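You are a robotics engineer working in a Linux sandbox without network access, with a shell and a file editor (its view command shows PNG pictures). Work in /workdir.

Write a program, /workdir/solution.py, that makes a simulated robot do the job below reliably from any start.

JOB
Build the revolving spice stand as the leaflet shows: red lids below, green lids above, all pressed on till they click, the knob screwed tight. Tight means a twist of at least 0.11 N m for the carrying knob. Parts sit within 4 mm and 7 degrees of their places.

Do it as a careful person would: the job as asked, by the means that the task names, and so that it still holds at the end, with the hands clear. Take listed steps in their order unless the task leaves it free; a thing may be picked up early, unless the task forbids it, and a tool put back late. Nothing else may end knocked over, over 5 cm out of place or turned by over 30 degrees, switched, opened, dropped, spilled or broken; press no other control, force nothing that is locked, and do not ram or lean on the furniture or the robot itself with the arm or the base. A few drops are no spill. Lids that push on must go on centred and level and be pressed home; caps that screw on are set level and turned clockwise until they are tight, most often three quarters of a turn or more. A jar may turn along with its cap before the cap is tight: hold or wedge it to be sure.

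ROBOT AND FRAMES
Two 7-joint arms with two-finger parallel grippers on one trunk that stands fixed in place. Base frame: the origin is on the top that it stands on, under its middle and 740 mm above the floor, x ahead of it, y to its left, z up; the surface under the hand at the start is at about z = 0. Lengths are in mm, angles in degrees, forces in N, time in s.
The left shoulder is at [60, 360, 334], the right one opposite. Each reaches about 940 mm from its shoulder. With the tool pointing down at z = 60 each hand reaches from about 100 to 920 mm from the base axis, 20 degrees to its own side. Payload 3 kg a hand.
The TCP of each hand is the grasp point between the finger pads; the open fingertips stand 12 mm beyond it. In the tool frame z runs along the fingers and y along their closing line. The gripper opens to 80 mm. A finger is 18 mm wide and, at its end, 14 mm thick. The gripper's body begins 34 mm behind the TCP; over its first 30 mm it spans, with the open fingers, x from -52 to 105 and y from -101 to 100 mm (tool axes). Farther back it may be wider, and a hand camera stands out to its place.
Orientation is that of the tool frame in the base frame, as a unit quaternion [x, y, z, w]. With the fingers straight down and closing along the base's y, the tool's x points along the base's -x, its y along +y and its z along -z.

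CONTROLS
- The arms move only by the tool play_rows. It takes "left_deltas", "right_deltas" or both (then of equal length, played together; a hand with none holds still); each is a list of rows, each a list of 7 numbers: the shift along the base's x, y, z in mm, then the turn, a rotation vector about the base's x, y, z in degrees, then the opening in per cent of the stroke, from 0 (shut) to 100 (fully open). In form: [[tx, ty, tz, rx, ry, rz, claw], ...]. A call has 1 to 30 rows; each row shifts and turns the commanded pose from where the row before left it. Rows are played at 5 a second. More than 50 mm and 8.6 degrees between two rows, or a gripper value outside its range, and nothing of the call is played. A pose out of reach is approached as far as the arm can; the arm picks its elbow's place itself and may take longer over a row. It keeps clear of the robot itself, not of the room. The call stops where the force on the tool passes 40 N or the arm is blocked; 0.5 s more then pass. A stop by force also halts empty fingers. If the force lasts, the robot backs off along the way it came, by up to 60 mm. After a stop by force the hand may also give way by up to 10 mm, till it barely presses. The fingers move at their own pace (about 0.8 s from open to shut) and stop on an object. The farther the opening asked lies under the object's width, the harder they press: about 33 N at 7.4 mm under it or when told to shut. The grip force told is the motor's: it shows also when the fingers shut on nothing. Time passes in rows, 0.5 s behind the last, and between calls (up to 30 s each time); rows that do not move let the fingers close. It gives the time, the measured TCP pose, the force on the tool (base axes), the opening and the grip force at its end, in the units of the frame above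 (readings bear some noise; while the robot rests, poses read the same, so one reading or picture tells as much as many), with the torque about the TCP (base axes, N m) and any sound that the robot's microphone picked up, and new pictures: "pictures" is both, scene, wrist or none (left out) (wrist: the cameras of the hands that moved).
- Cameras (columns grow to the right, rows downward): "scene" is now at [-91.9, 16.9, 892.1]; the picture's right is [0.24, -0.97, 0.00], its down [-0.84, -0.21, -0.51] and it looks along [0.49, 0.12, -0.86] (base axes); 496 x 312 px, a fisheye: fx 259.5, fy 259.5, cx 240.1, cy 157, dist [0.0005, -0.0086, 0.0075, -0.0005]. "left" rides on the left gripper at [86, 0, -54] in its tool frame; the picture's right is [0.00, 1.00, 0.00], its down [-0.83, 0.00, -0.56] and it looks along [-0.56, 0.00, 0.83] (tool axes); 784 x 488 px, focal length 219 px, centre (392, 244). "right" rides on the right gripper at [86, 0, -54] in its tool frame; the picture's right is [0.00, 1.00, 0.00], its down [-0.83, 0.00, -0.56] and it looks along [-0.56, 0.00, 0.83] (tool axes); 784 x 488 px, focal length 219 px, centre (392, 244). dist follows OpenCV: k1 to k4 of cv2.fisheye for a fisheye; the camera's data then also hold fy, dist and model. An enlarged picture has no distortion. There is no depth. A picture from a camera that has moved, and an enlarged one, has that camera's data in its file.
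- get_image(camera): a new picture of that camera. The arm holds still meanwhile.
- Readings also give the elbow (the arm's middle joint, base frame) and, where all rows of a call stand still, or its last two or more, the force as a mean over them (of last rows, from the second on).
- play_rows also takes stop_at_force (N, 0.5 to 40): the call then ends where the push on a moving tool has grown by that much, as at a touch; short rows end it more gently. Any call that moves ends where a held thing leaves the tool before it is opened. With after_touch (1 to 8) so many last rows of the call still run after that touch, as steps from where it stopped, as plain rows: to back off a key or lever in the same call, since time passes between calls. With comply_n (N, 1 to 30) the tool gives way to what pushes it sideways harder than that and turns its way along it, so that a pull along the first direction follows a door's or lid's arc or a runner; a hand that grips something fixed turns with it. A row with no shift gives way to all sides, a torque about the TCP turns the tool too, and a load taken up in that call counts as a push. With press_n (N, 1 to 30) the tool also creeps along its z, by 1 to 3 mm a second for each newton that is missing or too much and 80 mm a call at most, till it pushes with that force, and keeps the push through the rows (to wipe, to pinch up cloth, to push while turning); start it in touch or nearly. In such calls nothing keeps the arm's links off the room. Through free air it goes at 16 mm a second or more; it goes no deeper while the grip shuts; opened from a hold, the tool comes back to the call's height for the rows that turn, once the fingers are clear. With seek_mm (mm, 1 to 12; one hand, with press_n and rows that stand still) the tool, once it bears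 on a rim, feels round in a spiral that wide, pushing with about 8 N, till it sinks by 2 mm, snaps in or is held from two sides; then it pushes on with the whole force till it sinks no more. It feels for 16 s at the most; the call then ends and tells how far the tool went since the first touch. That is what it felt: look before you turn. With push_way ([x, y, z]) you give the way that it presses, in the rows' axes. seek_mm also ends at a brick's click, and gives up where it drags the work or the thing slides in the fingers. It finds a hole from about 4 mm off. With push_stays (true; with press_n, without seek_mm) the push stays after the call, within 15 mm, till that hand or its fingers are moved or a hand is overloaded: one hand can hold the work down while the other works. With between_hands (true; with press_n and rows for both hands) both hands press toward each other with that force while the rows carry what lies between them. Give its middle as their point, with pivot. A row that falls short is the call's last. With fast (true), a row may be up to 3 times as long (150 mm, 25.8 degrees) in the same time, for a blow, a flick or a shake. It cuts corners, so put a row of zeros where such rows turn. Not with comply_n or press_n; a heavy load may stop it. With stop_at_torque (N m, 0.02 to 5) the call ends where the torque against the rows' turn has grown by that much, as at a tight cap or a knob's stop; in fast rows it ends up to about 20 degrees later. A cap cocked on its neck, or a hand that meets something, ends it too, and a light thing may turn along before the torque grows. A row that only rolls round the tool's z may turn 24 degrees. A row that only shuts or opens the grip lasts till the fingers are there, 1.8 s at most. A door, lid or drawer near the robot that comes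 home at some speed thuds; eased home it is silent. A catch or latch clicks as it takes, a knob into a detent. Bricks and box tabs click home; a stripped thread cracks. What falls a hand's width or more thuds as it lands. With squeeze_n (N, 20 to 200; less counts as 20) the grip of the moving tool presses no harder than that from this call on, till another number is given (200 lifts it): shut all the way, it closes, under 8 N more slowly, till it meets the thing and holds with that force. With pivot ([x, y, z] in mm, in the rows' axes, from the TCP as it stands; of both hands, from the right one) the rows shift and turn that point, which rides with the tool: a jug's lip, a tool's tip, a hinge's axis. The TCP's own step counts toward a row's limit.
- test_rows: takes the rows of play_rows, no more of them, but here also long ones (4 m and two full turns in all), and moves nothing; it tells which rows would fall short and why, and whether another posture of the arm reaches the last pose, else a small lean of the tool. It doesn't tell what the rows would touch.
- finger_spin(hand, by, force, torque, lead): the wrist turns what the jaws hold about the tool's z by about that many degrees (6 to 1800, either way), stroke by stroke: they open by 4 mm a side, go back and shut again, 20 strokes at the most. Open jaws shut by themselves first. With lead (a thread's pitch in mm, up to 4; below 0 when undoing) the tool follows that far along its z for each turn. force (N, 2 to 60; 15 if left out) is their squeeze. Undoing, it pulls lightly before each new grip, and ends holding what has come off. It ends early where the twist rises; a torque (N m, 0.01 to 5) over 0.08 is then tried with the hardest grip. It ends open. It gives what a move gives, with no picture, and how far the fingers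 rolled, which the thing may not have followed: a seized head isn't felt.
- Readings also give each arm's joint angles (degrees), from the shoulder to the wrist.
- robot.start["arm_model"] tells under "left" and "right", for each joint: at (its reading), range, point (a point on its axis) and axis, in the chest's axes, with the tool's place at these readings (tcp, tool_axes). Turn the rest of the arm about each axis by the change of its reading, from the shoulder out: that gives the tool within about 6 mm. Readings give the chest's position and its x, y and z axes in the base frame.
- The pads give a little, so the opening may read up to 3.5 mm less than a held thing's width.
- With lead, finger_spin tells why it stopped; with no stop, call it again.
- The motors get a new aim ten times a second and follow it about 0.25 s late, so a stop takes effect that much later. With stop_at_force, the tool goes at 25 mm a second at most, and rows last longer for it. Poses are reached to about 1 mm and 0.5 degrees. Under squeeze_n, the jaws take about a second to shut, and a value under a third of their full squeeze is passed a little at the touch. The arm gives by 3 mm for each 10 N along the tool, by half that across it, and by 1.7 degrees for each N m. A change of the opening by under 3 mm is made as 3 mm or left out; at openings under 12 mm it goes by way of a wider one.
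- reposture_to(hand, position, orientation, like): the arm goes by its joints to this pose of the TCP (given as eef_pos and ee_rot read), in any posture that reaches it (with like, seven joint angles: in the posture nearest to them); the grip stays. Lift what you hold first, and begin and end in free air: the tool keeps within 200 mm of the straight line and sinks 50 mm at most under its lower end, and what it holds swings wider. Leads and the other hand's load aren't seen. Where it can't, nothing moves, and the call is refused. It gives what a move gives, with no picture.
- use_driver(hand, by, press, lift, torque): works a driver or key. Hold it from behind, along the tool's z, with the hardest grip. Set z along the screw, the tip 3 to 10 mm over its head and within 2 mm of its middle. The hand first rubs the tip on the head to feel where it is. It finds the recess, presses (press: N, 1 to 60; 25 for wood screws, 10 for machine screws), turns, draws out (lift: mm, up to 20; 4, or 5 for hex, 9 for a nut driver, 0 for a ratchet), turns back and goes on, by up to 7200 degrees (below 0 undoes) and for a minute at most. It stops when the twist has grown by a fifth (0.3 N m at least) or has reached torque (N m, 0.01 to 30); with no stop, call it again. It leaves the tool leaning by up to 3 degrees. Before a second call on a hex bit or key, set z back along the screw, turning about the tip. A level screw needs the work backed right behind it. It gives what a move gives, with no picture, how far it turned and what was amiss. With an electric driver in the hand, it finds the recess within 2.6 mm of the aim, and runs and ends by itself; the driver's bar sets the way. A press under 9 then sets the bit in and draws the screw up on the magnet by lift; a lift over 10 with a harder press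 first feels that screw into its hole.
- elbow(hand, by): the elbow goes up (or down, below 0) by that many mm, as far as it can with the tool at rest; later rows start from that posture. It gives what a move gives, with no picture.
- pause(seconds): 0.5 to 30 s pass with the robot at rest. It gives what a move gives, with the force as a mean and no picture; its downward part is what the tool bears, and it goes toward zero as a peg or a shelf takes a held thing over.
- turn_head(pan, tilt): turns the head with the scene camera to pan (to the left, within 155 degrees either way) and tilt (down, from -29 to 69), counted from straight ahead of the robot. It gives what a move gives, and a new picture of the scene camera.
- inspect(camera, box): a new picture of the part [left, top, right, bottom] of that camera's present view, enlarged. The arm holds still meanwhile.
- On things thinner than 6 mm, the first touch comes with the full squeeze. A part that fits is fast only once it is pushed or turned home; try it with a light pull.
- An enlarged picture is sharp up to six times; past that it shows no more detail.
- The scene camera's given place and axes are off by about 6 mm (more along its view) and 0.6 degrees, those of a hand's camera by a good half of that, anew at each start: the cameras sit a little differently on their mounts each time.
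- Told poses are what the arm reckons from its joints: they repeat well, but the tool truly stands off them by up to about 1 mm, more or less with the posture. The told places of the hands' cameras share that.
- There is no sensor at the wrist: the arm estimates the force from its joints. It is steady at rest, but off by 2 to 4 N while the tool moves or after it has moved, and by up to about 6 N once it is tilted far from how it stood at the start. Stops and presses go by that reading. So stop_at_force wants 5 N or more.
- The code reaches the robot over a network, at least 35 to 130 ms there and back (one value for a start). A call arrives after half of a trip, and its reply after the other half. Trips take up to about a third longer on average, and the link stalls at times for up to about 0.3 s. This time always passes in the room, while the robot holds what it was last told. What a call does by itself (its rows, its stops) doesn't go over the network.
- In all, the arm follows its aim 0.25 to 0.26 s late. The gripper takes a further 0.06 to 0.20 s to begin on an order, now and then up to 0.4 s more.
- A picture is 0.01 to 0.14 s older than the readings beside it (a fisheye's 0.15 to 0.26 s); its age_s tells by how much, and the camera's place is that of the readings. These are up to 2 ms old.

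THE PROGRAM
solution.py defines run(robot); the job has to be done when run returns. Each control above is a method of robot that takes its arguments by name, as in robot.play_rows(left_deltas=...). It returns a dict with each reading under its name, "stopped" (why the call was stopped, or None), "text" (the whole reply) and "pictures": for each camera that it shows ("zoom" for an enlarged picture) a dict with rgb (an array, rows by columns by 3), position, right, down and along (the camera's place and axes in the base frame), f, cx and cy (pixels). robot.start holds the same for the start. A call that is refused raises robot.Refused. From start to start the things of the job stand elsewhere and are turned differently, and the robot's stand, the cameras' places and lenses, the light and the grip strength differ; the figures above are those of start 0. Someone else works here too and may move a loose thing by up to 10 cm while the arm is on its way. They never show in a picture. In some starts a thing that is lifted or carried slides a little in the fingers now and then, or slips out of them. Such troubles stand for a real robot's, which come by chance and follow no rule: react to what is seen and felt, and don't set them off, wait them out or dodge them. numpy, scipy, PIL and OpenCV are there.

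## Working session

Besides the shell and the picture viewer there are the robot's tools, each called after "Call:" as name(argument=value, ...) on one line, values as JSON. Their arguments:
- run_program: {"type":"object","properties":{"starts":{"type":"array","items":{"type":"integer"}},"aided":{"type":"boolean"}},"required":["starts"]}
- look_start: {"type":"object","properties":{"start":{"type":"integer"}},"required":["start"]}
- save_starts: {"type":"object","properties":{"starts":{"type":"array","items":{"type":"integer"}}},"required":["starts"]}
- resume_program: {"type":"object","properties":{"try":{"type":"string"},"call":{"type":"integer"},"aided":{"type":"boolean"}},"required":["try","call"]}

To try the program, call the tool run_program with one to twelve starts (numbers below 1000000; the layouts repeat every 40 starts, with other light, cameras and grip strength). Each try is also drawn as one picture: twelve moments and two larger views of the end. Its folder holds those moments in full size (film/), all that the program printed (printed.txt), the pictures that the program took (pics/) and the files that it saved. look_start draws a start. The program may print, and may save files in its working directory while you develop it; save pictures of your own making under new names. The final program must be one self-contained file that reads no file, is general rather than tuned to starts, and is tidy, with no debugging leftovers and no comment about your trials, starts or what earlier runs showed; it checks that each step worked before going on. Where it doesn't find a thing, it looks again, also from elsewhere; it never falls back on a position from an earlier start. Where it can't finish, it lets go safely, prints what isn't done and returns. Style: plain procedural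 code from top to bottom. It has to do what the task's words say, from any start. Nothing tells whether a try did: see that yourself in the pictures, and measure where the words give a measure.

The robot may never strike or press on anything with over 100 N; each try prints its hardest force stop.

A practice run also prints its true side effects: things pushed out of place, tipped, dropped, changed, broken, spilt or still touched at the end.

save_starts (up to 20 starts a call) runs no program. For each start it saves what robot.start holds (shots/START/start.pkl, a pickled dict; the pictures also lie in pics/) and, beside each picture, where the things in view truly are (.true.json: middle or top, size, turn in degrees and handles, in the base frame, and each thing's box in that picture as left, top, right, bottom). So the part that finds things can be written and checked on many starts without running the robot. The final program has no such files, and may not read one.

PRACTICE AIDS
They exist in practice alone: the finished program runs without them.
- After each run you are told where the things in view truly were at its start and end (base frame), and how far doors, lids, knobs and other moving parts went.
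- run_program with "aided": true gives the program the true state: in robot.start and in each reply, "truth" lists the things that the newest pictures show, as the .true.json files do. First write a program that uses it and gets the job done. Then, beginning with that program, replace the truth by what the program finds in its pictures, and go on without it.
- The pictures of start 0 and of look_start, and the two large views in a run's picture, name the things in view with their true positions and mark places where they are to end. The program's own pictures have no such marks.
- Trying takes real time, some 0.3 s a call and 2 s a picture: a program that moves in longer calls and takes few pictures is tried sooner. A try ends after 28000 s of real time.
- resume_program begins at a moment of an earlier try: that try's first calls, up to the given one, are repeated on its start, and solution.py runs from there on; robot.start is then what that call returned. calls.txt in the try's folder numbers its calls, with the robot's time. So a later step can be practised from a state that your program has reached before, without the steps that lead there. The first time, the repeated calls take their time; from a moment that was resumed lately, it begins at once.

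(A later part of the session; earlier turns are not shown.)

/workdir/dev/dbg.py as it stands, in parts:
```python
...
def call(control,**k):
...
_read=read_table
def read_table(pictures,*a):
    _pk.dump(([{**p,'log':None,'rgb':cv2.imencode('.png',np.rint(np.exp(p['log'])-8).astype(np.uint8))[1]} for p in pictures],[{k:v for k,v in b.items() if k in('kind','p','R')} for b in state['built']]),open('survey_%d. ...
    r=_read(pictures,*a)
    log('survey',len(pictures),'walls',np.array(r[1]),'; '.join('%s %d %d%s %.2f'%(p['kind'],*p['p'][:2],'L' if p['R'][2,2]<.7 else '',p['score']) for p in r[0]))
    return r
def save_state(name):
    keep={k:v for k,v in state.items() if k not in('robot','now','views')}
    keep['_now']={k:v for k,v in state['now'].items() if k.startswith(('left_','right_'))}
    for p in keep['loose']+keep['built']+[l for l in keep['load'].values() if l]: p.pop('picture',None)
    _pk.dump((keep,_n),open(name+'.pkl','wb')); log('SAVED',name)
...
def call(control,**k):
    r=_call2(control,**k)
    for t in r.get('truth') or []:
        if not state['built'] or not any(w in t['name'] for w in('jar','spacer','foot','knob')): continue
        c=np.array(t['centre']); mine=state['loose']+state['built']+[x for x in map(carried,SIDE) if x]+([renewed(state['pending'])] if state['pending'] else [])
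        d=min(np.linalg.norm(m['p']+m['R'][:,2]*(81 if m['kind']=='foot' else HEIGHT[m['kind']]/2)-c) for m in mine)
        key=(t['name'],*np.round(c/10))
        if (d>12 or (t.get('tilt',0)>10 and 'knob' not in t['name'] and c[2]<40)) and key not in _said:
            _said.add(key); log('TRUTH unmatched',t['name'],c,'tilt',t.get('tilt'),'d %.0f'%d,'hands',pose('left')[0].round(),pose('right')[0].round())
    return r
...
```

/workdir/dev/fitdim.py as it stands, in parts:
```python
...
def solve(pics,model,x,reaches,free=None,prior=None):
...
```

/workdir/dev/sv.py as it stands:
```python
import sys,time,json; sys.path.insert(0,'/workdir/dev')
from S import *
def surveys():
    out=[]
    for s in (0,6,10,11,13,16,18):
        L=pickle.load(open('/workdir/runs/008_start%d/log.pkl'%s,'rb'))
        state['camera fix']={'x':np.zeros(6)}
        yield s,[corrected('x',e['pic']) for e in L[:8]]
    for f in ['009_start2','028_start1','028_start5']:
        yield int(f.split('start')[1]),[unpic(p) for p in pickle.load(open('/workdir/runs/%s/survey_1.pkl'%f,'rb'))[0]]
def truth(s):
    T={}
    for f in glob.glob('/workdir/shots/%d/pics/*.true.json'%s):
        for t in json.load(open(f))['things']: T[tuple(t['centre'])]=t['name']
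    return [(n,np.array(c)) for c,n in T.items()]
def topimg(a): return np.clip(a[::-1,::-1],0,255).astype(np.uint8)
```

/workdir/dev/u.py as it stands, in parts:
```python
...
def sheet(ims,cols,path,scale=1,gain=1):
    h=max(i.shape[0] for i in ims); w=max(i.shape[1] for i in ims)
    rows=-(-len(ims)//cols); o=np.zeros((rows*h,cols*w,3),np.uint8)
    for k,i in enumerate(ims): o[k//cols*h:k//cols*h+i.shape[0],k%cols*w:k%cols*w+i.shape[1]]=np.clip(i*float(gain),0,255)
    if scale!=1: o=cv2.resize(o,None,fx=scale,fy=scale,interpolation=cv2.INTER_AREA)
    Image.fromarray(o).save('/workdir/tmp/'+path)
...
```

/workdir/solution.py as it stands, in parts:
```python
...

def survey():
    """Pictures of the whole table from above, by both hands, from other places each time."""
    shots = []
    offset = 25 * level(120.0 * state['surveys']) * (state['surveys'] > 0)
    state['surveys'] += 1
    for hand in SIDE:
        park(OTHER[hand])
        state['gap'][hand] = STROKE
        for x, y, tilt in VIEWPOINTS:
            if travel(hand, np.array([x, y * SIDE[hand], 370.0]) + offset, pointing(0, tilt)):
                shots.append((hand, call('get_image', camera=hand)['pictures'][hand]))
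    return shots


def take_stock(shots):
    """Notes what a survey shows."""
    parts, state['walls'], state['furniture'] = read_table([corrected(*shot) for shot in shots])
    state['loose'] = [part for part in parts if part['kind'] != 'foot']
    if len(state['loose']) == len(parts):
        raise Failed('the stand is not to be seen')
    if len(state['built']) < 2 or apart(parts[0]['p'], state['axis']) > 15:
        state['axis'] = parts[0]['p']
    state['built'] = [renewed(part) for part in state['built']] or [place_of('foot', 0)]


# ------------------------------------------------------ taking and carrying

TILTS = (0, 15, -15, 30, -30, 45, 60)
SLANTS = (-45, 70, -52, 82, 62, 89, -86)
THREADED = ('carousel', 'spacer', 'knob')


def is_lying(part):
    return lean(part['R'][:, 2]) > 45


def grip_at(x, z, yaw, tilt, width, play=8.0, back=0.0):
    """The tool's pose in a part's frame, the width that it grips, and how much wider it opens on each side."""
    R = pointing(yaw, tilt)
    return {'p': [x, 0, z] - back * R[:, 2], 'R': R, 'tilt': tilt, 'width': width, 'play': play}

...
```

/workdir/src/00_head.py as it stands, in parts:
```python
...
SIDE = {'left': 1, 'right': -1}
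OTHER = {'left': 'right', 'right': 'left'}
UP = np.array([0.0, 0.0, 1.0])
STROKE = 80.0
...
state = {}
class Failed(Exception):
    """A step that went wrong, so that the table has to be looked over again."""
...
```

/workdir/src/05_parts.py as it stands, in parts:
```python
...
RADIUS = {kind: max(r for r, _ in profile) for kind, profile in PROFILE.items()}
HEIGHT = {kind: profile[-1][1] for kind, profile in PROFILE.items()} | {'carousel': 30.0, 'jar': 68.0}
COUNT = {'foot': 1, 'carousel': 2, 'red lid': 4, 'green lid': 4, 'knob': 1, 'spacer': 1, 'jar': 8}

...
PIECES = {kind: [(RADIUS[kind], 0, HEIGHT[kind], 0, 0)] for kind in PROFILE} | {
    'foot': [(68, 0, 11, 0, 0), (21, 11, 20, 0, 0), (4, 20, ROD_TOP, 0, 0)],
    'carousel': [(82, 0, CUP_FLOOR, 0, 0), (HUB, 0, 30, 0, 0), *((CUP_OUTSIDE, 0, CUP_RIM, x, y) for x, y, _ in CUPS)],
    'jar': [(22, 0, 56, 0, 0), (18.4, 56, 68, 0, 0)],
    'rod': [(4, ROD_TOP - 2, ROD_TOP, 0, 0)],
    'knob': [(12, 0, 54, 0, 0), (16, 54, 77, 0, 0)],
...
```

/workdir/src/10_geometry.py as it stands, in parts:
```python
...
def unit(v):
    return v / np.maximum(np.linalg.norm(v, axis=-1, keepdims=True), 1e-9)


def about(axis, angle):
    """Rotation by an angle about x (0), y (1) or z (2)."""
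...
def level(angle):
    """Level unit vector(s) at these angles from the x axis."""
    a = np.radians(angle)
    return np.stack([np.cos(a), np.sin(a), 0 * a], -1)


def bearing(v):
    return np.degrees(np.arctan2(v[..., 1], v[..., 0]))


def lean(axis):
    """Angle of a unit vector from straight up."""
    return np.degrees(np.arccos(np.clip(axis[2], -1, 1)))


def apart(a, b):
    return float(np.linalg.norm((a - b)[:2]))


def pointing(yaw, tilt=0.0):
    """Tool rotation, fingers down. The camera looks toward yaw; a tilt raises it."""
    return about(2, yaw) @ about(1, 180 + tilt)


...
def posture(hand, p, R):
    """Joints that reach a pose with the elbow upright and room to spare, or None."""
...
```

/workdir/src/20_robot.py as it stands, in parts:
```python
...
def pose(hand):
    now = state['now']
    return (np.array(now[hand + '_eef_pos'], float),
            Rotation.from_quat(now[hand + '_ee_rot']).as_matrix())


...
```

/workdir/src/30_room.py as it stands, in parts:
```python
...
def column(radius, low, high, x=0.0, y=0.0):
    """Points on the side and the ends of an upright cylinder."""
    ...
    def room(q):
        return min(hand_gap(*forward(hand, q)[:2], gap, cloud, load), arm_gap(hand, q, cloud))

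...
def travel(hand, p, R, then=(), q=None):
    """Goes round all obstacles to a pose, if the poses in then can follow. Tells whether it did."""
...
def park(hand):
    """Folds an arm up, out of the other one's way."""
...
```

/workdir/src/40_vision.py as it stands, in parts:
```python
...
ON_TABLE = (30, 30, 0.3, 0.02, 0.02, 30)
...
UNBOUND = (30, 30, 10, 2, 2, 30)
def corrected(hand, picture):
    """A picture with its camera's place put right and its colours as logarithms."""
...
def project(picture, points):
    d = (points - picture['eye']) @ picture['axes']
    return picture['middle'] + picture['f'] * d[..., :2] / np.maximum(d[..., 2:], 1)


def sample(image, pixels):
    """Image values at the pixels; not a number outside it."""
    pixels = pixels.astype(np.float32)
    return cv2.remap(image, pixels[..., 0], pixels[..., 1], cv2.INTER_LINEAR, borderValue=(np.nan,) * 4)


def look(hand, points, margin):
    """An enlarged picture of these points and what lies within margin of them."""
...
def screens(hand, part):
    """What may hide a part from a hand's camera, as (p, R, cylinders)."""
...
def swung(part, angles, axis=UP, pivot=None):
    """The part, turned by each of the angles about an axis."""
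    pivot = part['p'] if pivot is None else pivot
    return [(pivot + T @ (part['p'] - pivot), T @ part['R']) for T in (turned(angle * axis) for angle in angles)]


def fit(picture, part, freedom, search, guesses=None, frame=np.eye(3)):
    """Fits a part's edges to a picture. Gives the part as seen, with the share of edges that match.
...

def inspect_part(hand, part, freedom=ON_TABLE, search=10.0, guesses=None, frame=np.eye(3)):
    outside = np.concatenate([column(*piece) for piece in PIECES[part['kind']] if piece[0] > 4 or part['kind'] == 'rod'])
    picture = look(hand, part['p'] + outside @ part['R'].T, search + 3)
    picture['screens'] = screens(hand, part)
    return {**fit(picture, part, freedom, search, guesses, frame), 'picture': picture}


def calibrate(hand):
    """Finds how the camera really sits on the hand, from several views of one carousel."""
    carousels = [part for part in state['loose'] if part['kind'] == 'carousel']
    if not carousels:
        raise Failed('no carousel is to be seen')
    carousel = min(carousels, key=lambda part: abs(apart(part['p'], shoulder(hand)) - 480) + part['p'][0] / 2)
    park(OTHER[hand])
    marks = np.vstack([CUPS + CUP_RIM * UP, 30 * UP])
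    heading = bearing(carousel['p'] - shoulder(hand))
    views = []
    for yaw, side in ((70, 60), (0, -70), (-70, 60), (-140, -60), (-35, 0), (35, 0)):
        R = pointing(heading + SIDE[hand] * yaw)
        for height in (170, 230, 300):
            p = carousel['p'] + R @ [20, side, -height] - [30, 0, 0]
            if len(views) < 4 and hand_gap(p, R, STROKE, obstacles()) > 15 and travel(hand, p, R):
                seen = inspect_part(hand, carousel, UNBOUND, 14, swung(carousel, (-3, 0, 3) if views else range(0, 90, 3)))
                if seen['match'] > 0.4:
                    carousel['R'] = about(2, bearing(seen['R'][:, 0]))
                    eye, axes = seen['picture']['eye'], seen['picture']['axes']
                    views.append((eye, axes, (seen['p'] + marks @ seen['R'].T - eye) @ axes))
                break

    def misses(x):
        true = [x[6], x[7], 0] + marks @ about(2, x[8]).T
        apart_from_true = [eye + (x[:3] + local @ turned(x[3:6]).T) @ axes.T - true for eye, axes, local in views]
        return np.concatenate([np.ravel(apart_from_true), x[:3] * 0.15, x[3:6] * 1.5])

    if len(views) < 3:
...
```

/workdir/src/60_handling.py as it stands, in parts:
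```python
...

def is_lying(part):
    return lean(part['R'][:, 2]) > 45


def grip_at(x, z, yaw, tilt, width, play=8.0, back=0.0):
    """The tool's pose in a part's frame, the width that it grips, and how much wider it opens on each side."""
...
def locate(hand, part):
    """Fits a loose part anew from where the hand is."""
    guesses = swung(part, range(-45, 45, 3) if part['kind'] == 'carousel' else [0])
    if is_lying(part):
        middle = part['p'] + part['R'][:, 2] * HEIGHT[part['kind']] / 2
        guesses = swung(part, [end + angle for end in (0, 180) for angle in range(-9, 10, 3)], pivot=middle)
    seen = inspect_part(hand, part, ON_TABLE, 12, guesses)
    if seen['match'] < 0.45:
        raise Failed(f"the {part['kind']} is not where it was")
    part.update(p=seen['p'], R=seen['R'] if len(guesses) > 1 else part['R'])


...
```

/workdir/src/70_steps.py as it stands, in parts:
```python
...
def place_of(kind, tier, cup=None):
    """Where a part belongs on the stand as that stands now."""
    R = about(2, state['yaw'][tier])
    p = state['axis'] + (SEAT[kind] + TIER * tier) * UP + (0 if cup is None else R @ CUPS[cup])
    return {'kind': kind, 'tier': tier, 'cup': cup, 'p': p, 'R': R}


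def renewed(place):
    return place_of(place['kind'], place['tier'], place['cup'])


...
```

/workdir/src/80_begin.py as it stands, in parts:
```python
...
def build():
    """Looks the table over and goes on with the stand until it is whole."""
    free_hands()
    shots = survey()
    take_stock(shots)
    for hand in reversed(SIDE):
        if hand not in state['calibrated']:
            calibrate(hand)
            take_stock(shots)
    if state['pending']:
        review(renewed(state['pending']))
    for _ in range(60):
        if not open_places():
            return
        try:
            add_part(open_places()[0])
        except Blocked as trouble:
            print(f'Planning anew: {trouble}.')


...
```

View /workdir/tmp/a.png

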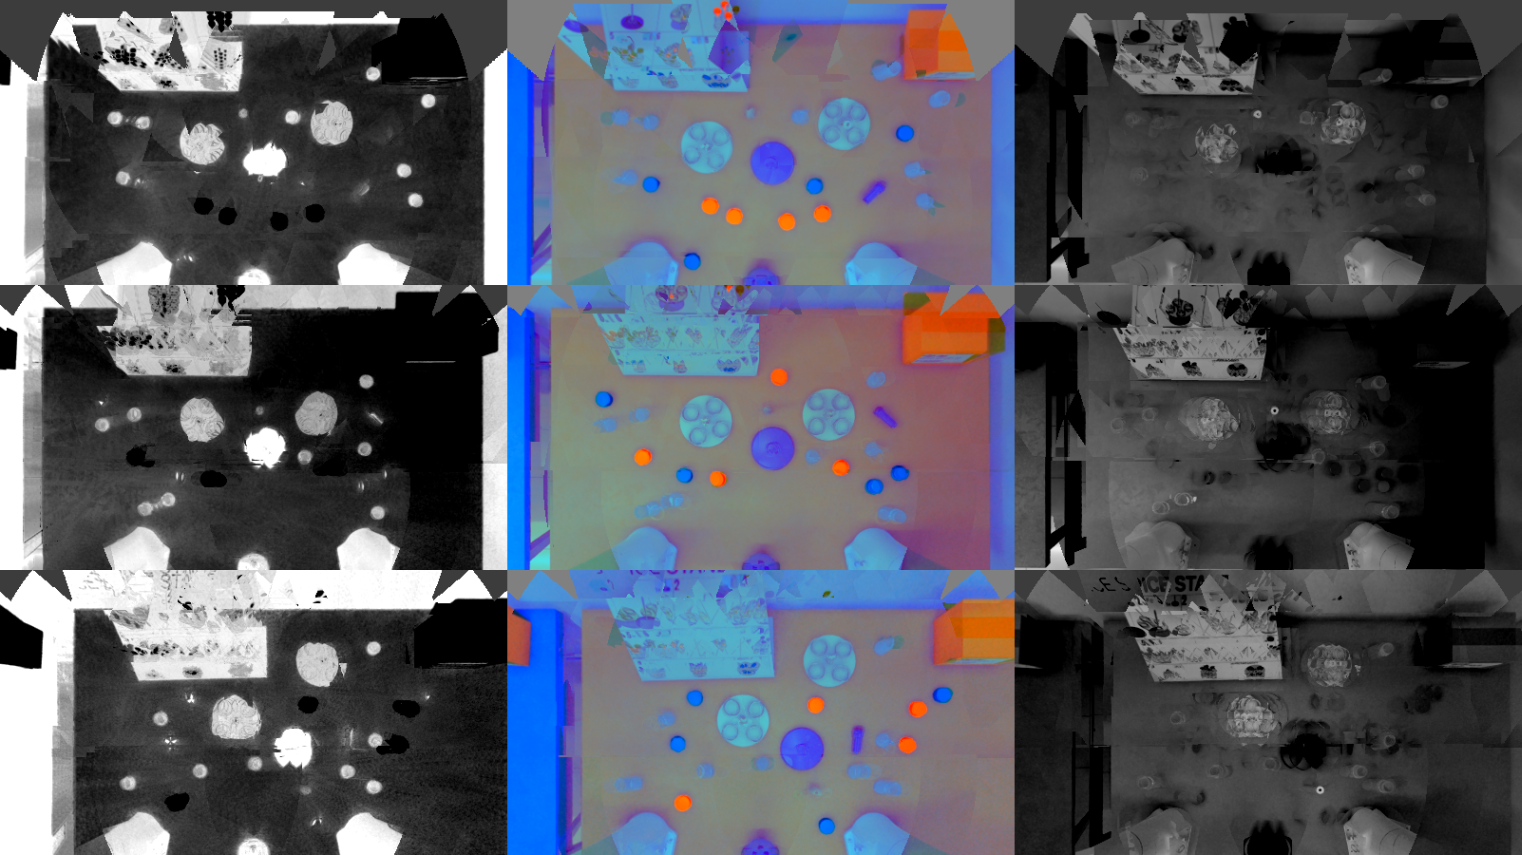

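```bash
cd /workdir && cat > src/50_survey.py <<'E'


# ------------------------------------------------------ surveying the table

CELL = 3.0
GRID = np.stack(np.meshgrid(np.arange(0, 900, CELL), np.arange(-801, 801, CELL), [0.0], indexing='ij'), -1)[:, :, 0]
VIEWPOINTS = ((330, 440, 30), (590, 440, 12), (600, 260, 12), (600, 70, 12), (310, 90, 30))


def shades(picture):
    """Redness, lightness and blueness against the table's; not a number where the hand is in view."""
    log = cv2.GaussianBlur(picture['log'], (0, 0), 0.7)
    image = np.dstack([log[..., 0] - log[..., 1], log.mean(2), log[..., 2] - log[..., 0]])
    v, u = np.indices(log.shape[:2])
    side = abs(u - 392)
    image[(v > 395) | ((v > 285) & (side > 55 + 0.3 * (v - 285)) & (side < 135 + 1.1 * (v - 285)))] = np.nan

    def terms(u, v):
        u, v = u / 392 - 1, v / 244 - 1
        return np.stack([1 + 0 * u, u, v, u * u, u * v, v * v], -1).astype(np.float32)

    pixels = project(picture, GRID[40:235:3, 65:470:3])
    values = sample(image, pixels)
    valid = ~np.isnan(values[..., 0])
    A, values = terms(*pixels[valid].T), values[valid]
    miss = values - np.median(values[GRID[40:235:3, 65:470:3, 0][valid] < 580], 0)
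    for tolerance in (2.0, 1.5, 1.0):
        table = (abs(miss) < tolerance * np.array([0.025, 0.25, 0.035])).all(1)
        field = np.linalg.solve(A[table].T @ A[table] + np.diag([0, 1, 1, 3, 3, 3]), A[table].T @ values[table])
        miss = values - A @ field
    return image - terms(u, v) @ field.astype(np.float32)


def top_views(pictures, *heights):
    """What the five steepest pictures show over every cell at each height."""
    views, slants = [], []
    for picture in pictures:
        view = np.array([sample(picture['shades'], project(picture, GRID + z * UP)) for z in heights])
        slant = np.linalg.norm((GRID - picture['eye'])[..., :2], axis=2) / picture['eye'][2]
        slant[np.isnan(view[..., 0]).any(0)] = 9
        view[:, slant > 1.3] = np.nan
        views.append(view)
        slants.append(slant)
    return np.take_along_axis(np.stack(views, 1), np.argsort(slants, axis=0)[None, :5, ..., None], 1)


def agreed(evidence):
    """The lower median of the views, where there are any."""
    count = (~np.isnan(evidence)).sum(0, keepdims=True)
    return np.nan_to_num(np.take_along_axis(np.sort(evidence, 0), np.maximum(count - 1, 0) // 2, 0)[0])


def ramp(value, zero, one):
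    return np.clip((value - zero) / (one - zero), 0, 1)


def disc_mean(image, outer, inner=-1.0):
    n = int(outer / CELL) + 1
    r = CELL * np.hypot(*np.mgrid[-n:n + 1, -n:n + 1])
    kernel = ((r <= outer) & (r > inner)).astype(np.float32)
    return cv2.filter2D(image.astype(np.float32), -1, kernel / kernel.sum())


def spot_score(sign, radius):
    """How much a sign fills a disc and not the ring round it."""
    return disc_mean(sign, radius) - disc_mean(sign, radius + 16, radius + 8)


def near(p, radius):
    return np.hypot(GRID[..., 0] - p[0], GRID[..., 1] - p[1]) < radius


def read_table(pictures):
    """Maps of the table: where it is covered, where by brown card, and how much each cell looks like each part."""
    for picture in pictures:
        picture['shades'] = shades(picture)
    views = top_views(pictures, 7, 35, 60, 70)
    red, light, blue = np.moveaxis(views[0], -1, 0)
    odd = np.maximum(ramp(abs(red), 0.05, 0.13), ramp(blue, 0.04, 0.12))
    bare = ndimage.binary_opening(ndimage.median_filter(np.nan_to_num(odd, nan=1).min(0), 3) < 0.5, iterations=2)
    labels = ndimage.label(bare)[0]
    bare = labels == np.bincount(labels[bare]).argmax()
    dark = agreed(ramp(blue, 0.1, 0.22) * ramp(-light, 0.05, 0.3))
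    upright = views[:3, ..., 2].min(0)
    scores = {
        'foot': spot_score(agreed(ramp(blue, 0.1, 0.22) * ramp(-light, -0.3, 0)), 63),
        'carousel': spot_score(agreed(ramp(blue, 0.03, 0.1) * ramp(light, -0.3, 0)), 77),
        'red lid': spot_score(agreed(ramp(red, 0.25, 0.5)), 20),
        'green lid': spot_score(agreed(ramp(-red, 0.15, 0.35)), 20),
        'knob': spot_score(dark, 13),
        'spacer': spot_score(agreed(ramp(views[3, ..., 1], 0.2, 0.7)), 11) * ramp(disc_mean(agreed(upright), 9), 0, 0.03),
        'jar': spot_score(agreed(ramp(upright, 0.02, 0.14)), 19),
    }
    if len(state['built']) > 1:
        scores['foot'] = spot_score(~bare & near(state['axis'], 190), 80)
    return {'bare': bare, 'card': agreed(red) > 0.1, 'dark': dark > 0.4, 'scores': scores}


def furniture_of(maps, free):
    """Points on the carton and the leaning leaflet, which stand behind the parts."""
    blocked = ndimage.binary_opening(~maps['bare'] & free & (GRID[..., 0] > 520), np.ones((15, 15)))
    heights = np.zeros(blocked.shape)
    labels, count = ndimage.label(blocked)
    for i in range(1, count + 1):
        piece = labels == i
        front = np.percentile(GRID[piece, 0], 0.5)
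        slope = np.clip(15 + 1.9 * (GRID[piece, 0] - front), 0, 275)
        heights[piece] = 125 if maps['card'][piece].mean() > 0.4 else slope
    heights = ndimage.maximum_filter(heights, 3)[::3, ::3]
    solid = heights[..., None] > np.arange(0, 300, 12)
    i, j, k = np.nonzero(solid & ~ndimage.binary_erosion(solid, border_value=1))
    return GRID[3 * i, 3 * j] + 12 * (k[:, None] + 0.5) * UP


def table_area(bare):
    """The cells where a part may stand, and the back, right and left bounds of the room."""
    sides = GRID[0, bare[50:170].mean(0) > 0.5, 1]
    back = GRID[bare.sum(1) > 25, 0, 0].max()
    free = (GRID[..., 0] < back) & (GRID[..., 1] > sides.min() + 15) & (GRID[..., 1] < sides.max() - 10)
    free &= ~(near((45, 360), 100) | near((45, -360), 100) | near((0, 0), 65))
    return free, (back, sides.min(), sides.max() + 40)
E
cat > tmp/q.py <<'E'
import sys; sys.path.insert(0,'/workdir/dev')
from sv import *
state['built']=[]
NAME={'foot':'foot','carousel':'carousel','spacer':'spacer','jar':'spice jar','knob':'knob'}
ims=[]
for s,pics in surveys():
    t=time.time(); m=read_table(pics); free,walls=table_area(m['bare']); T=truth(s); line='%d %.1fs %s'%(s,time.time()-t,np.array(walls))
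    for kind,score in m['scores'].items():
        score=np.where(free,score,0); out=[]
        for i in range(COUNT[kind]+2):
            c=np.unravel_index(score.argmax(),score.shape); p=GRID[c]
            d=min([apart(p,x) for n,x in T if NAME.get(kind,'lid') in n]+[99])
            if (kind in('jar',) and i<5 and d<12) or ('lid' in kind and i not in(3,4)) or (kind=='foot' and i>1): pass
            else: out.append('%d%s'%(100*score[c],'(%d)'%d if d<30 else '?'))
            score[near(p,RADIUS[kind]+25)]=0
            if i<COUNT[kind]: free&=~near(p,RADIUS[kind]+20+25*(kind=='knob'))
        line+=' |%s '%kind[:3]+' '.join(out)
    print(line); ims.append(topimg(np.dstack([m['bare']*200,free*100+m['card']*100,m['dark']*255])))
sheet(ims,4,'a.png',0.7)
E
python3 tmp/q.py
```

```text
0 0.8s [ 819. -621.  808.] |foo 100(3) 28? |car 99(2) 96(2) 44? 44? |red 99(3) 0? |gre 99? 32? |kno 81? 79? 79? |spa 56? 50? 46? |jar 93(5) 92(3) 88(3) 54? 51?
6 0.7s [ 831. -801.  613.] |foo 99(2) 19? |car 94(6) 86(4) 46? 41? |red 99(5) 0? |gre 98? 12? |kno 98? 77? 76? |spa 49? 48(4) 44? |jar 95(4) 95(5) 94(5) 64? 51?
10 0.7s [ 819. -801.  616.] |foo 100(4) 24? |car 88(3) 86(6) 50? 37? |red 99(4) 0? |gre 99? 15? |kno 79? 77? 45? |spa 62(2) 49? 46? |jar 95(3) 95(3) 93(4) 51? 51?
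11 0.7s [ 819. -726.  754.] |foo 99(4) 24? |car 99(4) 97(2) 48? 46? |red 99(4) 0? |gre 99? 9? |kno 81? 77? 74? |spa 61? 55(4) 53? |jar 96(6) 96(3) 95(7) 55? 53?
13 0.7s [ 825. -801.  574.] |foo 99(5) 38? |car 96(6) 78(5) 49? 34? |red 99(1) 0? |gre 96? 27? |kno 81? 77? 58? |spa 59? 47(6) 44? |jar 91(2) 87(3) 77(4) 66? 52?
16 0.7s [ 825. -624.  805.] |foo 99(2) 33? |car 98(4) 95(4) 43? 40? |red 100(5) 0? |gre 99? 14? |kno 77? 75? 64? |spa 55? 54? 53(3) |jar 94(6) 90(8) 85(8) 53? 51?
18 0.7s [ 819. -801.  610.] |foo 100(3) 20? |car 99(6) 98(5) 46? 38? |red 98(1) 0? |gre 96? 8? |kno 82? 76? 27? |spa 54? 54? 50(5) |jar 93(2) 89(2) 81(2) 52? 51?
2 0.9s [ 822. -630.  817.] |foo 99(4) 26? |car 98(7) 96(1) 35? 35? |red 99(4) 0? |gre 99? 16? |kno 80? 77? 23? |spa 47(2) 40? 38? |jar 83(2) 81(4) 68(5) 61? 56?
1 0.8s [ 822. -720.  757.] |foo 99(1) 39? |car 98(1) 97(2) 41? 37? |red 99(2) 0(23) |gre 98(1) 15? |kno 80? 75? 43? |spa 67? 56(1) 43? |jar 97? 88(4) 81(2) 70(3) 45? 44?
5 0.8s [ 771. -801.  613.] |foo 99(2) 19? |car 98(1) 98(1) 37? 35? |red 99(3) 0? |gre 99? 7? |kno 80? 75? 16? |spa 63(1) 48? 48? |jar 97? 93(1) 90(0) 87(2) 49? 47?
```

View /workdir/tmp/a.png

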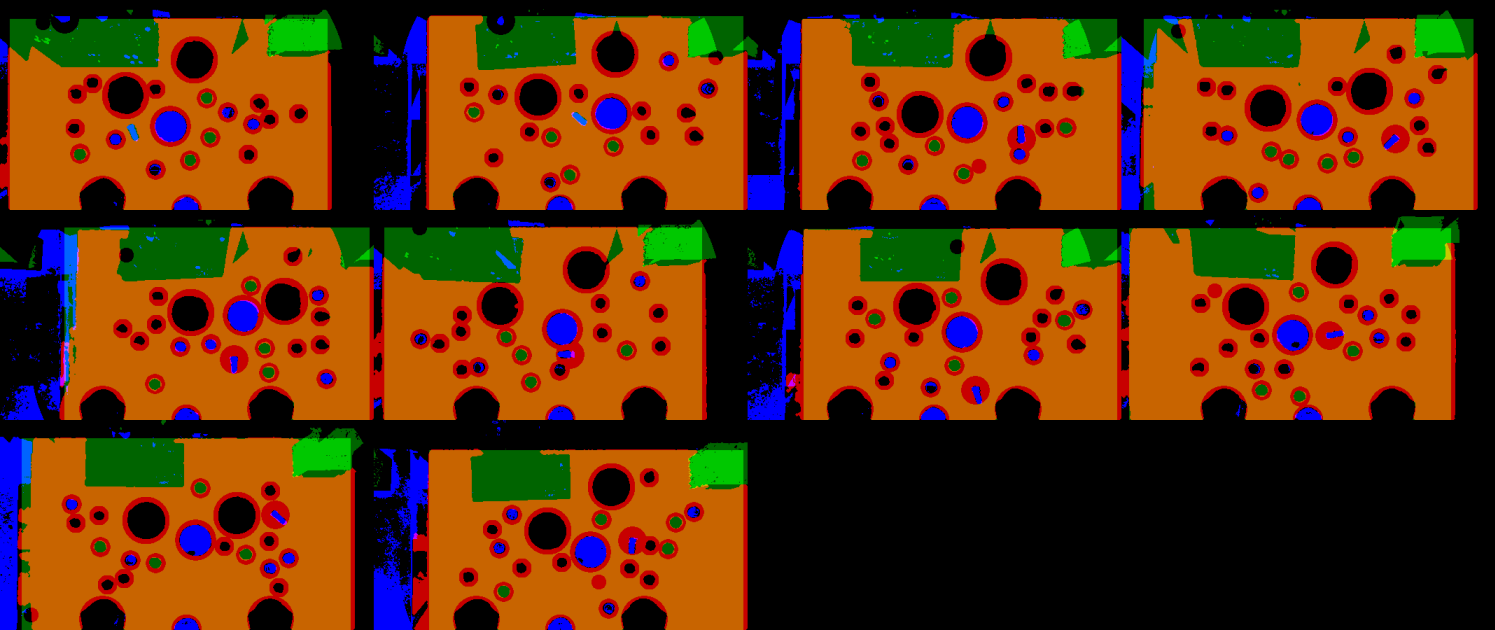

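```bash
cd /workdir && python3 - <<'E'
p='/workdir/src/50_survey.py'; s=open(p).read()
s=s.replace("""    return {'bare': bare, 'card': agreed(red) > 0.1, 'dark': dark > 0.4, 'scores': scores}
""","""    for kind, score in scores.items():
        score -= np.maximum(disc_mean(~bare, RADIUS[kind] + 26, RADIUS[kind] + 16) - 0.4, 0)
    return {'bare': bare, 'card': agreed(red) > 0.1, 'scores': scores}
""")
s=s.replace("""    dark = agreed(ramp(blue, 0.1, 0.22) * ramp(-light, 0.05, 0.3))
""","")
s=s.replace("'knob': spot_score(dark, 13),","'knob': spot_score(agreed(ramp(blue, 0.1, 0.22) * ramp(-light, 0.05, 0.3)), 13),")
s+='''

def survey():
    """Pictures of the whole table from above, by both hands, from other places each time."""
    shots = []
    offset = 25 * level(120.0 * state['surveys']) * (state['surveys'] > 0)
    state['surveys'] += 1
    for hand in SIDE:
        park(OTHER[hand])
        state['gap'][hand] = STROKE
        for x, y, tilt in VIEWPOINTS:
            if travel(hand, np.array([x, y * SIDE[hand], 370.0]) + offset, pointing(0, tilt)):
                shots.append((hand, call('get_image', camera=hand)['pictures'][hand]))
    return shots


def overlook(spot):
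    """Brings a camera high over a spot, that of the hand already at work if it can. Gives the hand."""
    R = pointing(0, 20)
    for hand in sorted(SIDE, key=lambda hand: pose(hand)[0][2]):
        for pull in (0, 70, 140, 210):
            p = spot + pull * unit([450, 150 * SIDE[hand], 0] - spot) + 330 * UP
            if posture(hand, p, R) is not None:
                park(OTHER[hand])
                if travel(hand, p, R):
                    return hand
    raise Failed('no camera gets over a part')


def lying(kind, spot, yaw):
    """A part that lies on its side with its middle over a spot and its top toward yaw."""
    R = about(2, yaw) @ about(1, 85.9 if kind == 'knob' else 90)
    height = 14.5 if kind == 'knob' else RADIUS[kind]
    return {'kind': kind, 'p': spot + height * UP - R[:, 2] * HEIGHT[kind] / 2, 'R': R}


def is_lying(part):
    return lean(part['R'][:, 2]) > 45


def middle_of(part):
    return part['p'] + part['R'][:, 2] * HEIGHT[part['kind']] / 2


def recognise(kind, spot):
    """The part near a spot as a close look shows it, standing or lying, with its match."""
    part = {'kind': kind, 'p': spot, 'R': np.eye(3)}
    picture = picture_of(overlook(spot), part, 15 if kind == 'carousel' else 60)
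    seen = fit(picture, part, ON_TABLE, 14, swung(part, range(-45, 45, 3) if kind == 'carousel' else [0]))
    if seen['match'] < 0.7 and kind != 'carousel':
        part = lying(kind, spot, 0)
        part = fit(picture, part, ON_TABLE, 30, swung(part, range(0, 360, 10), pivot=spot))
        guesses = swung(part, [end + angle for end in (0, 180) for angle in range(-6, 7, 2)], pivot=middle_of(part))
        seen = max(seen, fit(picture, part, ON_TABLE, 6, guesses), key=lambda seen: seen['match'])
    return seen


def take_stock(shots, kinds):
    """Notes where the stand, the loose parts of these kinds and the furniture are."""
    maps = read_table([corrected(*shot) for shot in shots])
    free, state['walls'] = table_area(maps['bare'])

    def best(score):
        cell = np.unravel_index(np.where(free, score, 0).argmax(), score.shape)
        return GRID[cell].copy(), score[cell] * free[cell]

    spot, score = best(maps['scores']['foot'])
    if score < 0.4:
        raise Failed('the stand is not to be seen')
    if len(state['built']) < 2 or apart(spot, state['axis']) > 15:
        state['axis'] = spot
    state['built'] = [renewed(part) for part in state['built']] or [place_of('foot', 0)]
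    free &= ~near(spot, 90 if len(state['built']) < 2 else 105)

    state['loose'], unknown = [], []
    for kind in kinds:
        missing = COUNT[kind] - sum(part['kind'] == kind for part in state['built'])
        for _ in range(missing + 3):
            spot, score = best(maps['scores'][kind])
            if not missing or score < 0.2:
                break
            maps['scores'][kind][near(spot, RADIUS[kind] + 20)] = 0
            lid = kind.endswith('lid')
            part = {'kind': kind, 'p': spot, 'R': np.eye(3), 'match': score} if lid else recognise(kind, spot)
            if part['match'] > 0.42 and all(apart(middle_of(part), middle_of(other)) > 25 for other in state['loose']):
                state['loose'].append(part)
                missing -= 1
                for end in (part['p'], middle_of(part), 2 * middle_of(part) - part['p']):
                    free &= ~near(end, RADIUS[kind] + 12)
            elif score > 0.6:
                unknown.append(spot)
    state['furniture'] = np.concatenate([furniture_of(maps, free)] + [
        column(30, 0, 70, *spot[:2]) for spot in unknown if free[near(spot, 5)].all()])
'''
open(p,'w').write(s)

p='/workdir/src/40_vision.py'; s=open(p).read()
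a=s.index('def inspect_part('); b=s.index('def calibrate(')
s=s[:a]+'''def picture_of(hand, part, margin):
    outside = np.concatenate([column(*piece) for piece in PIECES[part['kind']] if piece[0] > 4 or part['kind'] == 'rod'])
    return {**look(hand, part['p'] + outside @ part['R'].T, margin), 'screens': screens(hand, part)}


def inspect_part(hand, part, freedom, search, guesses=None, frame=np.eye(3)):
    return fit(picture_of(hand, part, search + 3), part, freedom, search, guesses, frame)


'''+s[b:]
s=s.replace("""                seen = inspect_part(hand, carousel, UNBOUND, 14, swung(carousel, (-3, 0, 3) if views else range(0, 90, 3)))
                if seen['match'] > 0.4:
                    carousel['R'] = about(2, bearing(seen['R'][:, 0]))
                    eye, axes = seen['picture']['eye'], seen['picture']['axes']
""","""                picture = picture_of(hand, carousel, 17)
                seen = fit(picture, carousel, UNBOUND, 14, swung(carousel, (-3, 0, 3)))
                if seen['match'] > 0.4:
                    eye, axes = picture['eye'], picture['axes']
""")
open(p,'w').write(s)

p='/workdir/src/60_handling.py'; s=open(p).read()
s=s.replace('''def is_lying(part):
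    return lean(part['R'][:, 2]) > 45


''','')
s=s.replace("""        middle = part['p'] + part['R'][:, 2] * HEIGHT[part['kind']] / 2
        guesses = swung(part, [end + angle for end in (0, 180) for angle in range(-9, 10, 3)], pivot=middle)
""","""        guesses = swung(part, [end + angle for end in (0, 180) for angle in range(-9, 10, 3)], pivot=middle_of(part))
""")
open(p,'w').write(s)

p='/workdir/src/05_parts.py'; s=open(p).read()
s=s.replace("COUNT = {'foot': 1, 'carousel': 2,","COUNT = {'carousel': 2,")
open(p,'w').write(s)

p='/workdir/src/80_begin.py'; s=open(p).read()
s=s.replace("""    take_stock(shots)
    for hand in reversed(SIDE):
        if hand not in state['calibrated']:
            calibrate(hand)
            take_stock(shots)
""","""    if len(state['calibrated']) < 2:
        take_stock(shots, ['carousel'])
    for hand in reversed(SIDE):
        if hand not in state['calibrated']:
            calibrate(hand)
    take_stock(shots, COUNT)
""")
open(p,'w').write(s)

p='/workdir/dev/dbg.py'; s=open(p).read()
a=s.index('    r=_read(pictures,*a)'); b=s.index('def save_state')
s=s[:a]+'''    return _read(pictures,*a)
_stock=take_stock
def take_stock(shots,kinds):
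    state['quiet']=True
    _stock(shots,kinds); state['quiet']=len(kinds)<2
    log('survey',len(shots),'walls',np.array(state['walls']),'axis',state['axis'][:2],'n',len(state['loose'])+len(state['built']),'; '.join('%s %d %d%s %.2f'%(p['kind'][:3],*p['p'][:2],'L' if p['R'][2,2]<.7 else '',p['match']) for p in state['loose'] if 'lid' not in p['kind']))
'''+s[b:]
s=s.replace("if not state['built'] or not any","if state.get('quiet',True) or not any")
open(p,'w').write(s)
E
./build.sh dev/none.py
```

```text
(no output)
```

Call:
run_program(starts=[1,5,13], aided=true)

```text
start 1: the program ran to its end; ended at 716 s after 587 calls; force stops 0; side effects: none; picture: runs/029_start1/film.png
truly, at the start (base frame, mm): spice stand foot middle [383.0, -38.0, 81.0], turned -88.0 degrees; jar carousel middle [466.0, 173.0, 15.0], turned -163.0 degrees; spice jar middle [455.0, 478.0, 34.0], turned -141.0 degrees; spice jar middle [487.0, 375.0, 34.0], turned 30.0 degrees; spice jar middle [219.0, 269.0, 34.0], turned -89.0 degrees; spice jar middle [190.0, 342.0, 34.0], turned -80.0 degrees; jar carousel middle [490.0, -215.0, 15.0], turned -90.0 degrees; spice jar middle [380.0, -352.0, 34.0], turned 7.0 degrees; spice jar middle [356.0, -163.0, 34.0], turned 64.0 degrees; spice jar middle [595.0, -357.0, 34.0], turned 48.0 degrees; spacer tube middle [502.0, -22.0, 35.0], turned -154.0 degrees; jar lid middle [323.0, -254.0, 9.0], turned -174.0 degrees; jar lid middle [607.0, -59.0, 9.0], turned -162.0 degrees; jar lid middle [354.0, 371.0, 9.0], turned 11.0 degrees; jar lid middle [286.0, 134.0, 9.0], turned -146.0 degrees; jar lid middle [305.0, -437.0, 9.0], turned -73.0 degrees
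truly, at the end (base frame, mm): spice stand foot middle [383.0, -38.0, 81.0], turned -88.0 degrees; jar carousel middle [466.0, 173.0, 15.0], turned -163.0 degrees; spice jar middle [455.0, 478.0, 34.0], turned -141.0 degrees; spice jar middle [487.0, 375.0, 34.0], turned 30.0 degrees; spice jar middle [219.0, 269.0, 34.0], turned -89.0 degrees; spice jar middle [190.0, 342.0, 34.0], turned -80.0 degrees; jar carousel middle [490.0, -215.0, 15.0], turned -90.0 degrees; spice jar middle [179.0, -393.0, 34.0], turned 56.0 degrees; spice jar middle [380.0, -352.0, 34.0], turned 7.0 degrees; spice jar middle [356.0, -163.0, 34.0], turned 64.0 degrees; spice jar middle [595.0, -357.0, 34.0], turned 48.0 degrees; spacer tube middle [502.0, -22.0, 35.0], turned -154.0 degrees; jar lid middle [323.0, -254.0, 9.0], turned -174.0 degrees; jar lid middle [607.0, -59.0, 9.0], turned -162.0 degrees; jar lid middle [354.0, 371.0, 9.0], turned 11.0 degrees; jar lid middle [286.0, 134.0, 9.0], turned -146.0 degrees
Looking again: no carousel is to be seen.
Looking again: no carousel is to be seen.
Looking again: no carousel is to be seen.
Looking again: no carousel is to be seen.
Looking again: no carousel is to be seen.
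Looking again: no carousel is to be seen.
Looking again: no carousel is to be seen.
Looking again: no carousel is to be seen.
Looking again: no carousel is to be seen.
Looking again: no carousel is to be seen.
Not done: carousel, jar, jar, jar, jar, red lid, red lid, red lid, red lid, spacer, carousel, jar, jar, jar, jar, green lid, green lid, green lid, green lid, knob.

start 5: the program ran to its end; ended at 1123 s after 689 calls; force stops 0; side effects: none; picture: runs/029_start5/film.png
truly, at the start (base frame, mm): spice stand foot middle [334.0, -131.0, 81.0], turned -77.0 degrees; jar carousel middle [423.0, 55.0, 15.0], turned -93.0 degrees; spice jar middle [288.0, -7.0, 34.0], turned -112.0 degrees; spice jar middle [264.0, 167.0, 34.0], turned 118.0 degrees; spice jar middle [429.0, 291.0, 34.0], turned -64.0 degrees; spice jar middle [226.0, 394.0, 34.0], turned 118.0 degrees; jar carousel middle [613.0, -219.0, 15.0], turned -96.0 degrees; spice jar middle [652.0, -382.0, 34.0], turned -122.0 degrees; spice jar middle [262.0, -298.0, 34.0], turned 56.0 degrees; spice jar middle [361.0, -387.0, 34.0], turned 96.0 degrees; spacer tube middle [205.0, -166.0, 35.0], turned 65.0 degrees; jar lid middle [473.0, -175.0, 9.0], turned -157.0 degrees; jar lid middle [460.0, -495.0, 9.0], turned 124.0 degrees; jar lid middle [165.0, 243.0, 9.0], turned 172.0 degrees; jar lid middle [348.0, -462.0, 9.0], turned 134.0 degrees; jar lid middle [93.0, -208.0, 9.0], turned 68.0 degrees
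truly, at the end (base frame, mm): spice stand foot middle [334.0, -131.0, 81.0], turned -78.0 degrees; jar carousel middle [334.0, -131.0, 135.0], turned -99.0 degrees; spice jar middle [364.0, -176.0, 58.0], turned -94.0 degrees; spice jar middle [377.0, -99.0, 158.0], turned 63.0 degrees; spice jar middle [304.0, -87.0, 58.0], turned 149.0 degrees; spice jar middle [366.0, -175.0, 158.0], turned -27.0 degrees; jar carousel middle [334.0, -131.0, 35.0], turned 169.0 degrees; spice jar middle [379.0, -102.0, 58.0], turned -103.0 degrees; spice jar middle [302.0, -89.0, 158.0], turned -179.0 degrees; spice jar middle [290.0, -160.0, 58.0], turned 160.0 degrees; spice jar middle [291.0, -163.0, 158.0], turned 167.0 degrees; spacer tube middle [334.0, -132.0, 85.0], turned 98.0 degrees; jar lid middle [364.0, -176.0, 91.0], turned 99.0 degrees; jar lid middle [290.0, -160.0, 91.0], turned -170.0 degrees; jar lid middle [304.0, -87.0, 91.0], turned -118.0 degrees; jar lid middle [366.0, -175.0, 191.0], turned 132.0 degrees
Planning anew: the right hand finds no way to the red lid.
Planning anew: the right hand finds no way to the red lid.
The stand is built and its knob is tight.

start 13: the program ran to its end; ended at 1145 s after 956 calls; force stops 0; side effects: none; picture: runs/029_start13/film.png
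truly, at the start (base frame, mm): spice stand foot middle [443.0, -240.0, 81.0], turned 85.0 degrees; jar carousel middle [457.0, -13.0, 15.0], turned -86.0 degrees; spice jar middle [410.0, 129.0, 34.0], turned -9.0 degrees; spice jar middle [530.0, 123.0, 34.0], turned 14.0 degrees; spice jar middle [339.0, 202.0, 34.0], turned -131.0 degrees; spice jar middle [389.0, 277.0, 34.0], turned -109.0 degrees; jar carousel middle [504.0, -414.0, 15.0], turned -89.0 degrees; spice jar middle [441.0, -563.0, 34.0], turned 77.0 degrees; spice jar middle [321.0, -568.0, 34.0], turned 119.0 degrees; spice jar middle [695.0, -447.0, 34.0], turned -18.0 degrees; spice jar middle [305.0, -465.0, 34.0], turned 105.0 degrees; spacer tube middle [146.0, -138.0, 35.0], turned 148.0 degrees; jar lid middle [304.0, -330.0, 9.0], turned 48.0 degrees; jar lid middle [571.0, -270.0, 9.0], turned 70.0 degrees; jar lid middle [153.0, 136.0, 9.0], turned -108.0 degrees; jar lid middle [202.0, -347.0, 9.0], turned 115.0 degrees
truly, at the end (base frame, mm): spice stand foot middle [443.0, -240.0, 81.0], turned 85.0 degrees; jar carousel middle [443.0, -239.0, 35.0], turned 17.0 degrees; spice jar middle [417.0, -286.0, 58.0], turned -24.0 degrees; spice jar middle [395.0, -213.0, 58.0], turned -136.0 degrees; spice jar middle [490.0, -264.0, 58.0], turned -70.0 degrees; spice jar middle [389.0, 277.0, 34.0], turned -109.0 degrees; jar carousel middle [504.0, -414.0, 15.0], turned -89.0 degrees; spice jar middle [441.0, -563.0, 34.0], turned 77.0 degrees; spice jar middle [321.0, -568.0, 34.0], turned 119.0 degrees; spice jar middle [469.0, -191.0, 58.0], turned 44.0 degrees; spice jar middle [305.0, -465.0, 34.0], turned 105.0 degrees; spacer tube middle [146.0, -138.0, 35.0], turned 148.0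 degrees; jar lid middle [395.0, -213.0, 91.0], turned -11.0 degrees; jar lid middle [469.0, -191.0, 91.0], turned 132.0 degrees; jar lid middle [417.0, -286.0, 91.0], turned 162.0 degrees; jar lid middle [488.0, -264.0, 101.0], turned 19.0 degrees
Looking again: the fingers met something at the red lid.
Looking again: the left hand stopped short: None.
Looking again: the red lid did not click.
Looking again: no red lid is to be seen.
Looking again: no red lid is to be seen.
Looking again: no red lid is to be seen.
Looking again: no red lid is to be seen.
Looking again: no red lid is to be seen.
Looking again: no red lid is to be seen.
Looking again: no red lid is to be seen.
Not done: red lid, spacer, carousel, jar, jar, jar, jar, green lid, green lid, green lid, green lid, knob.
```

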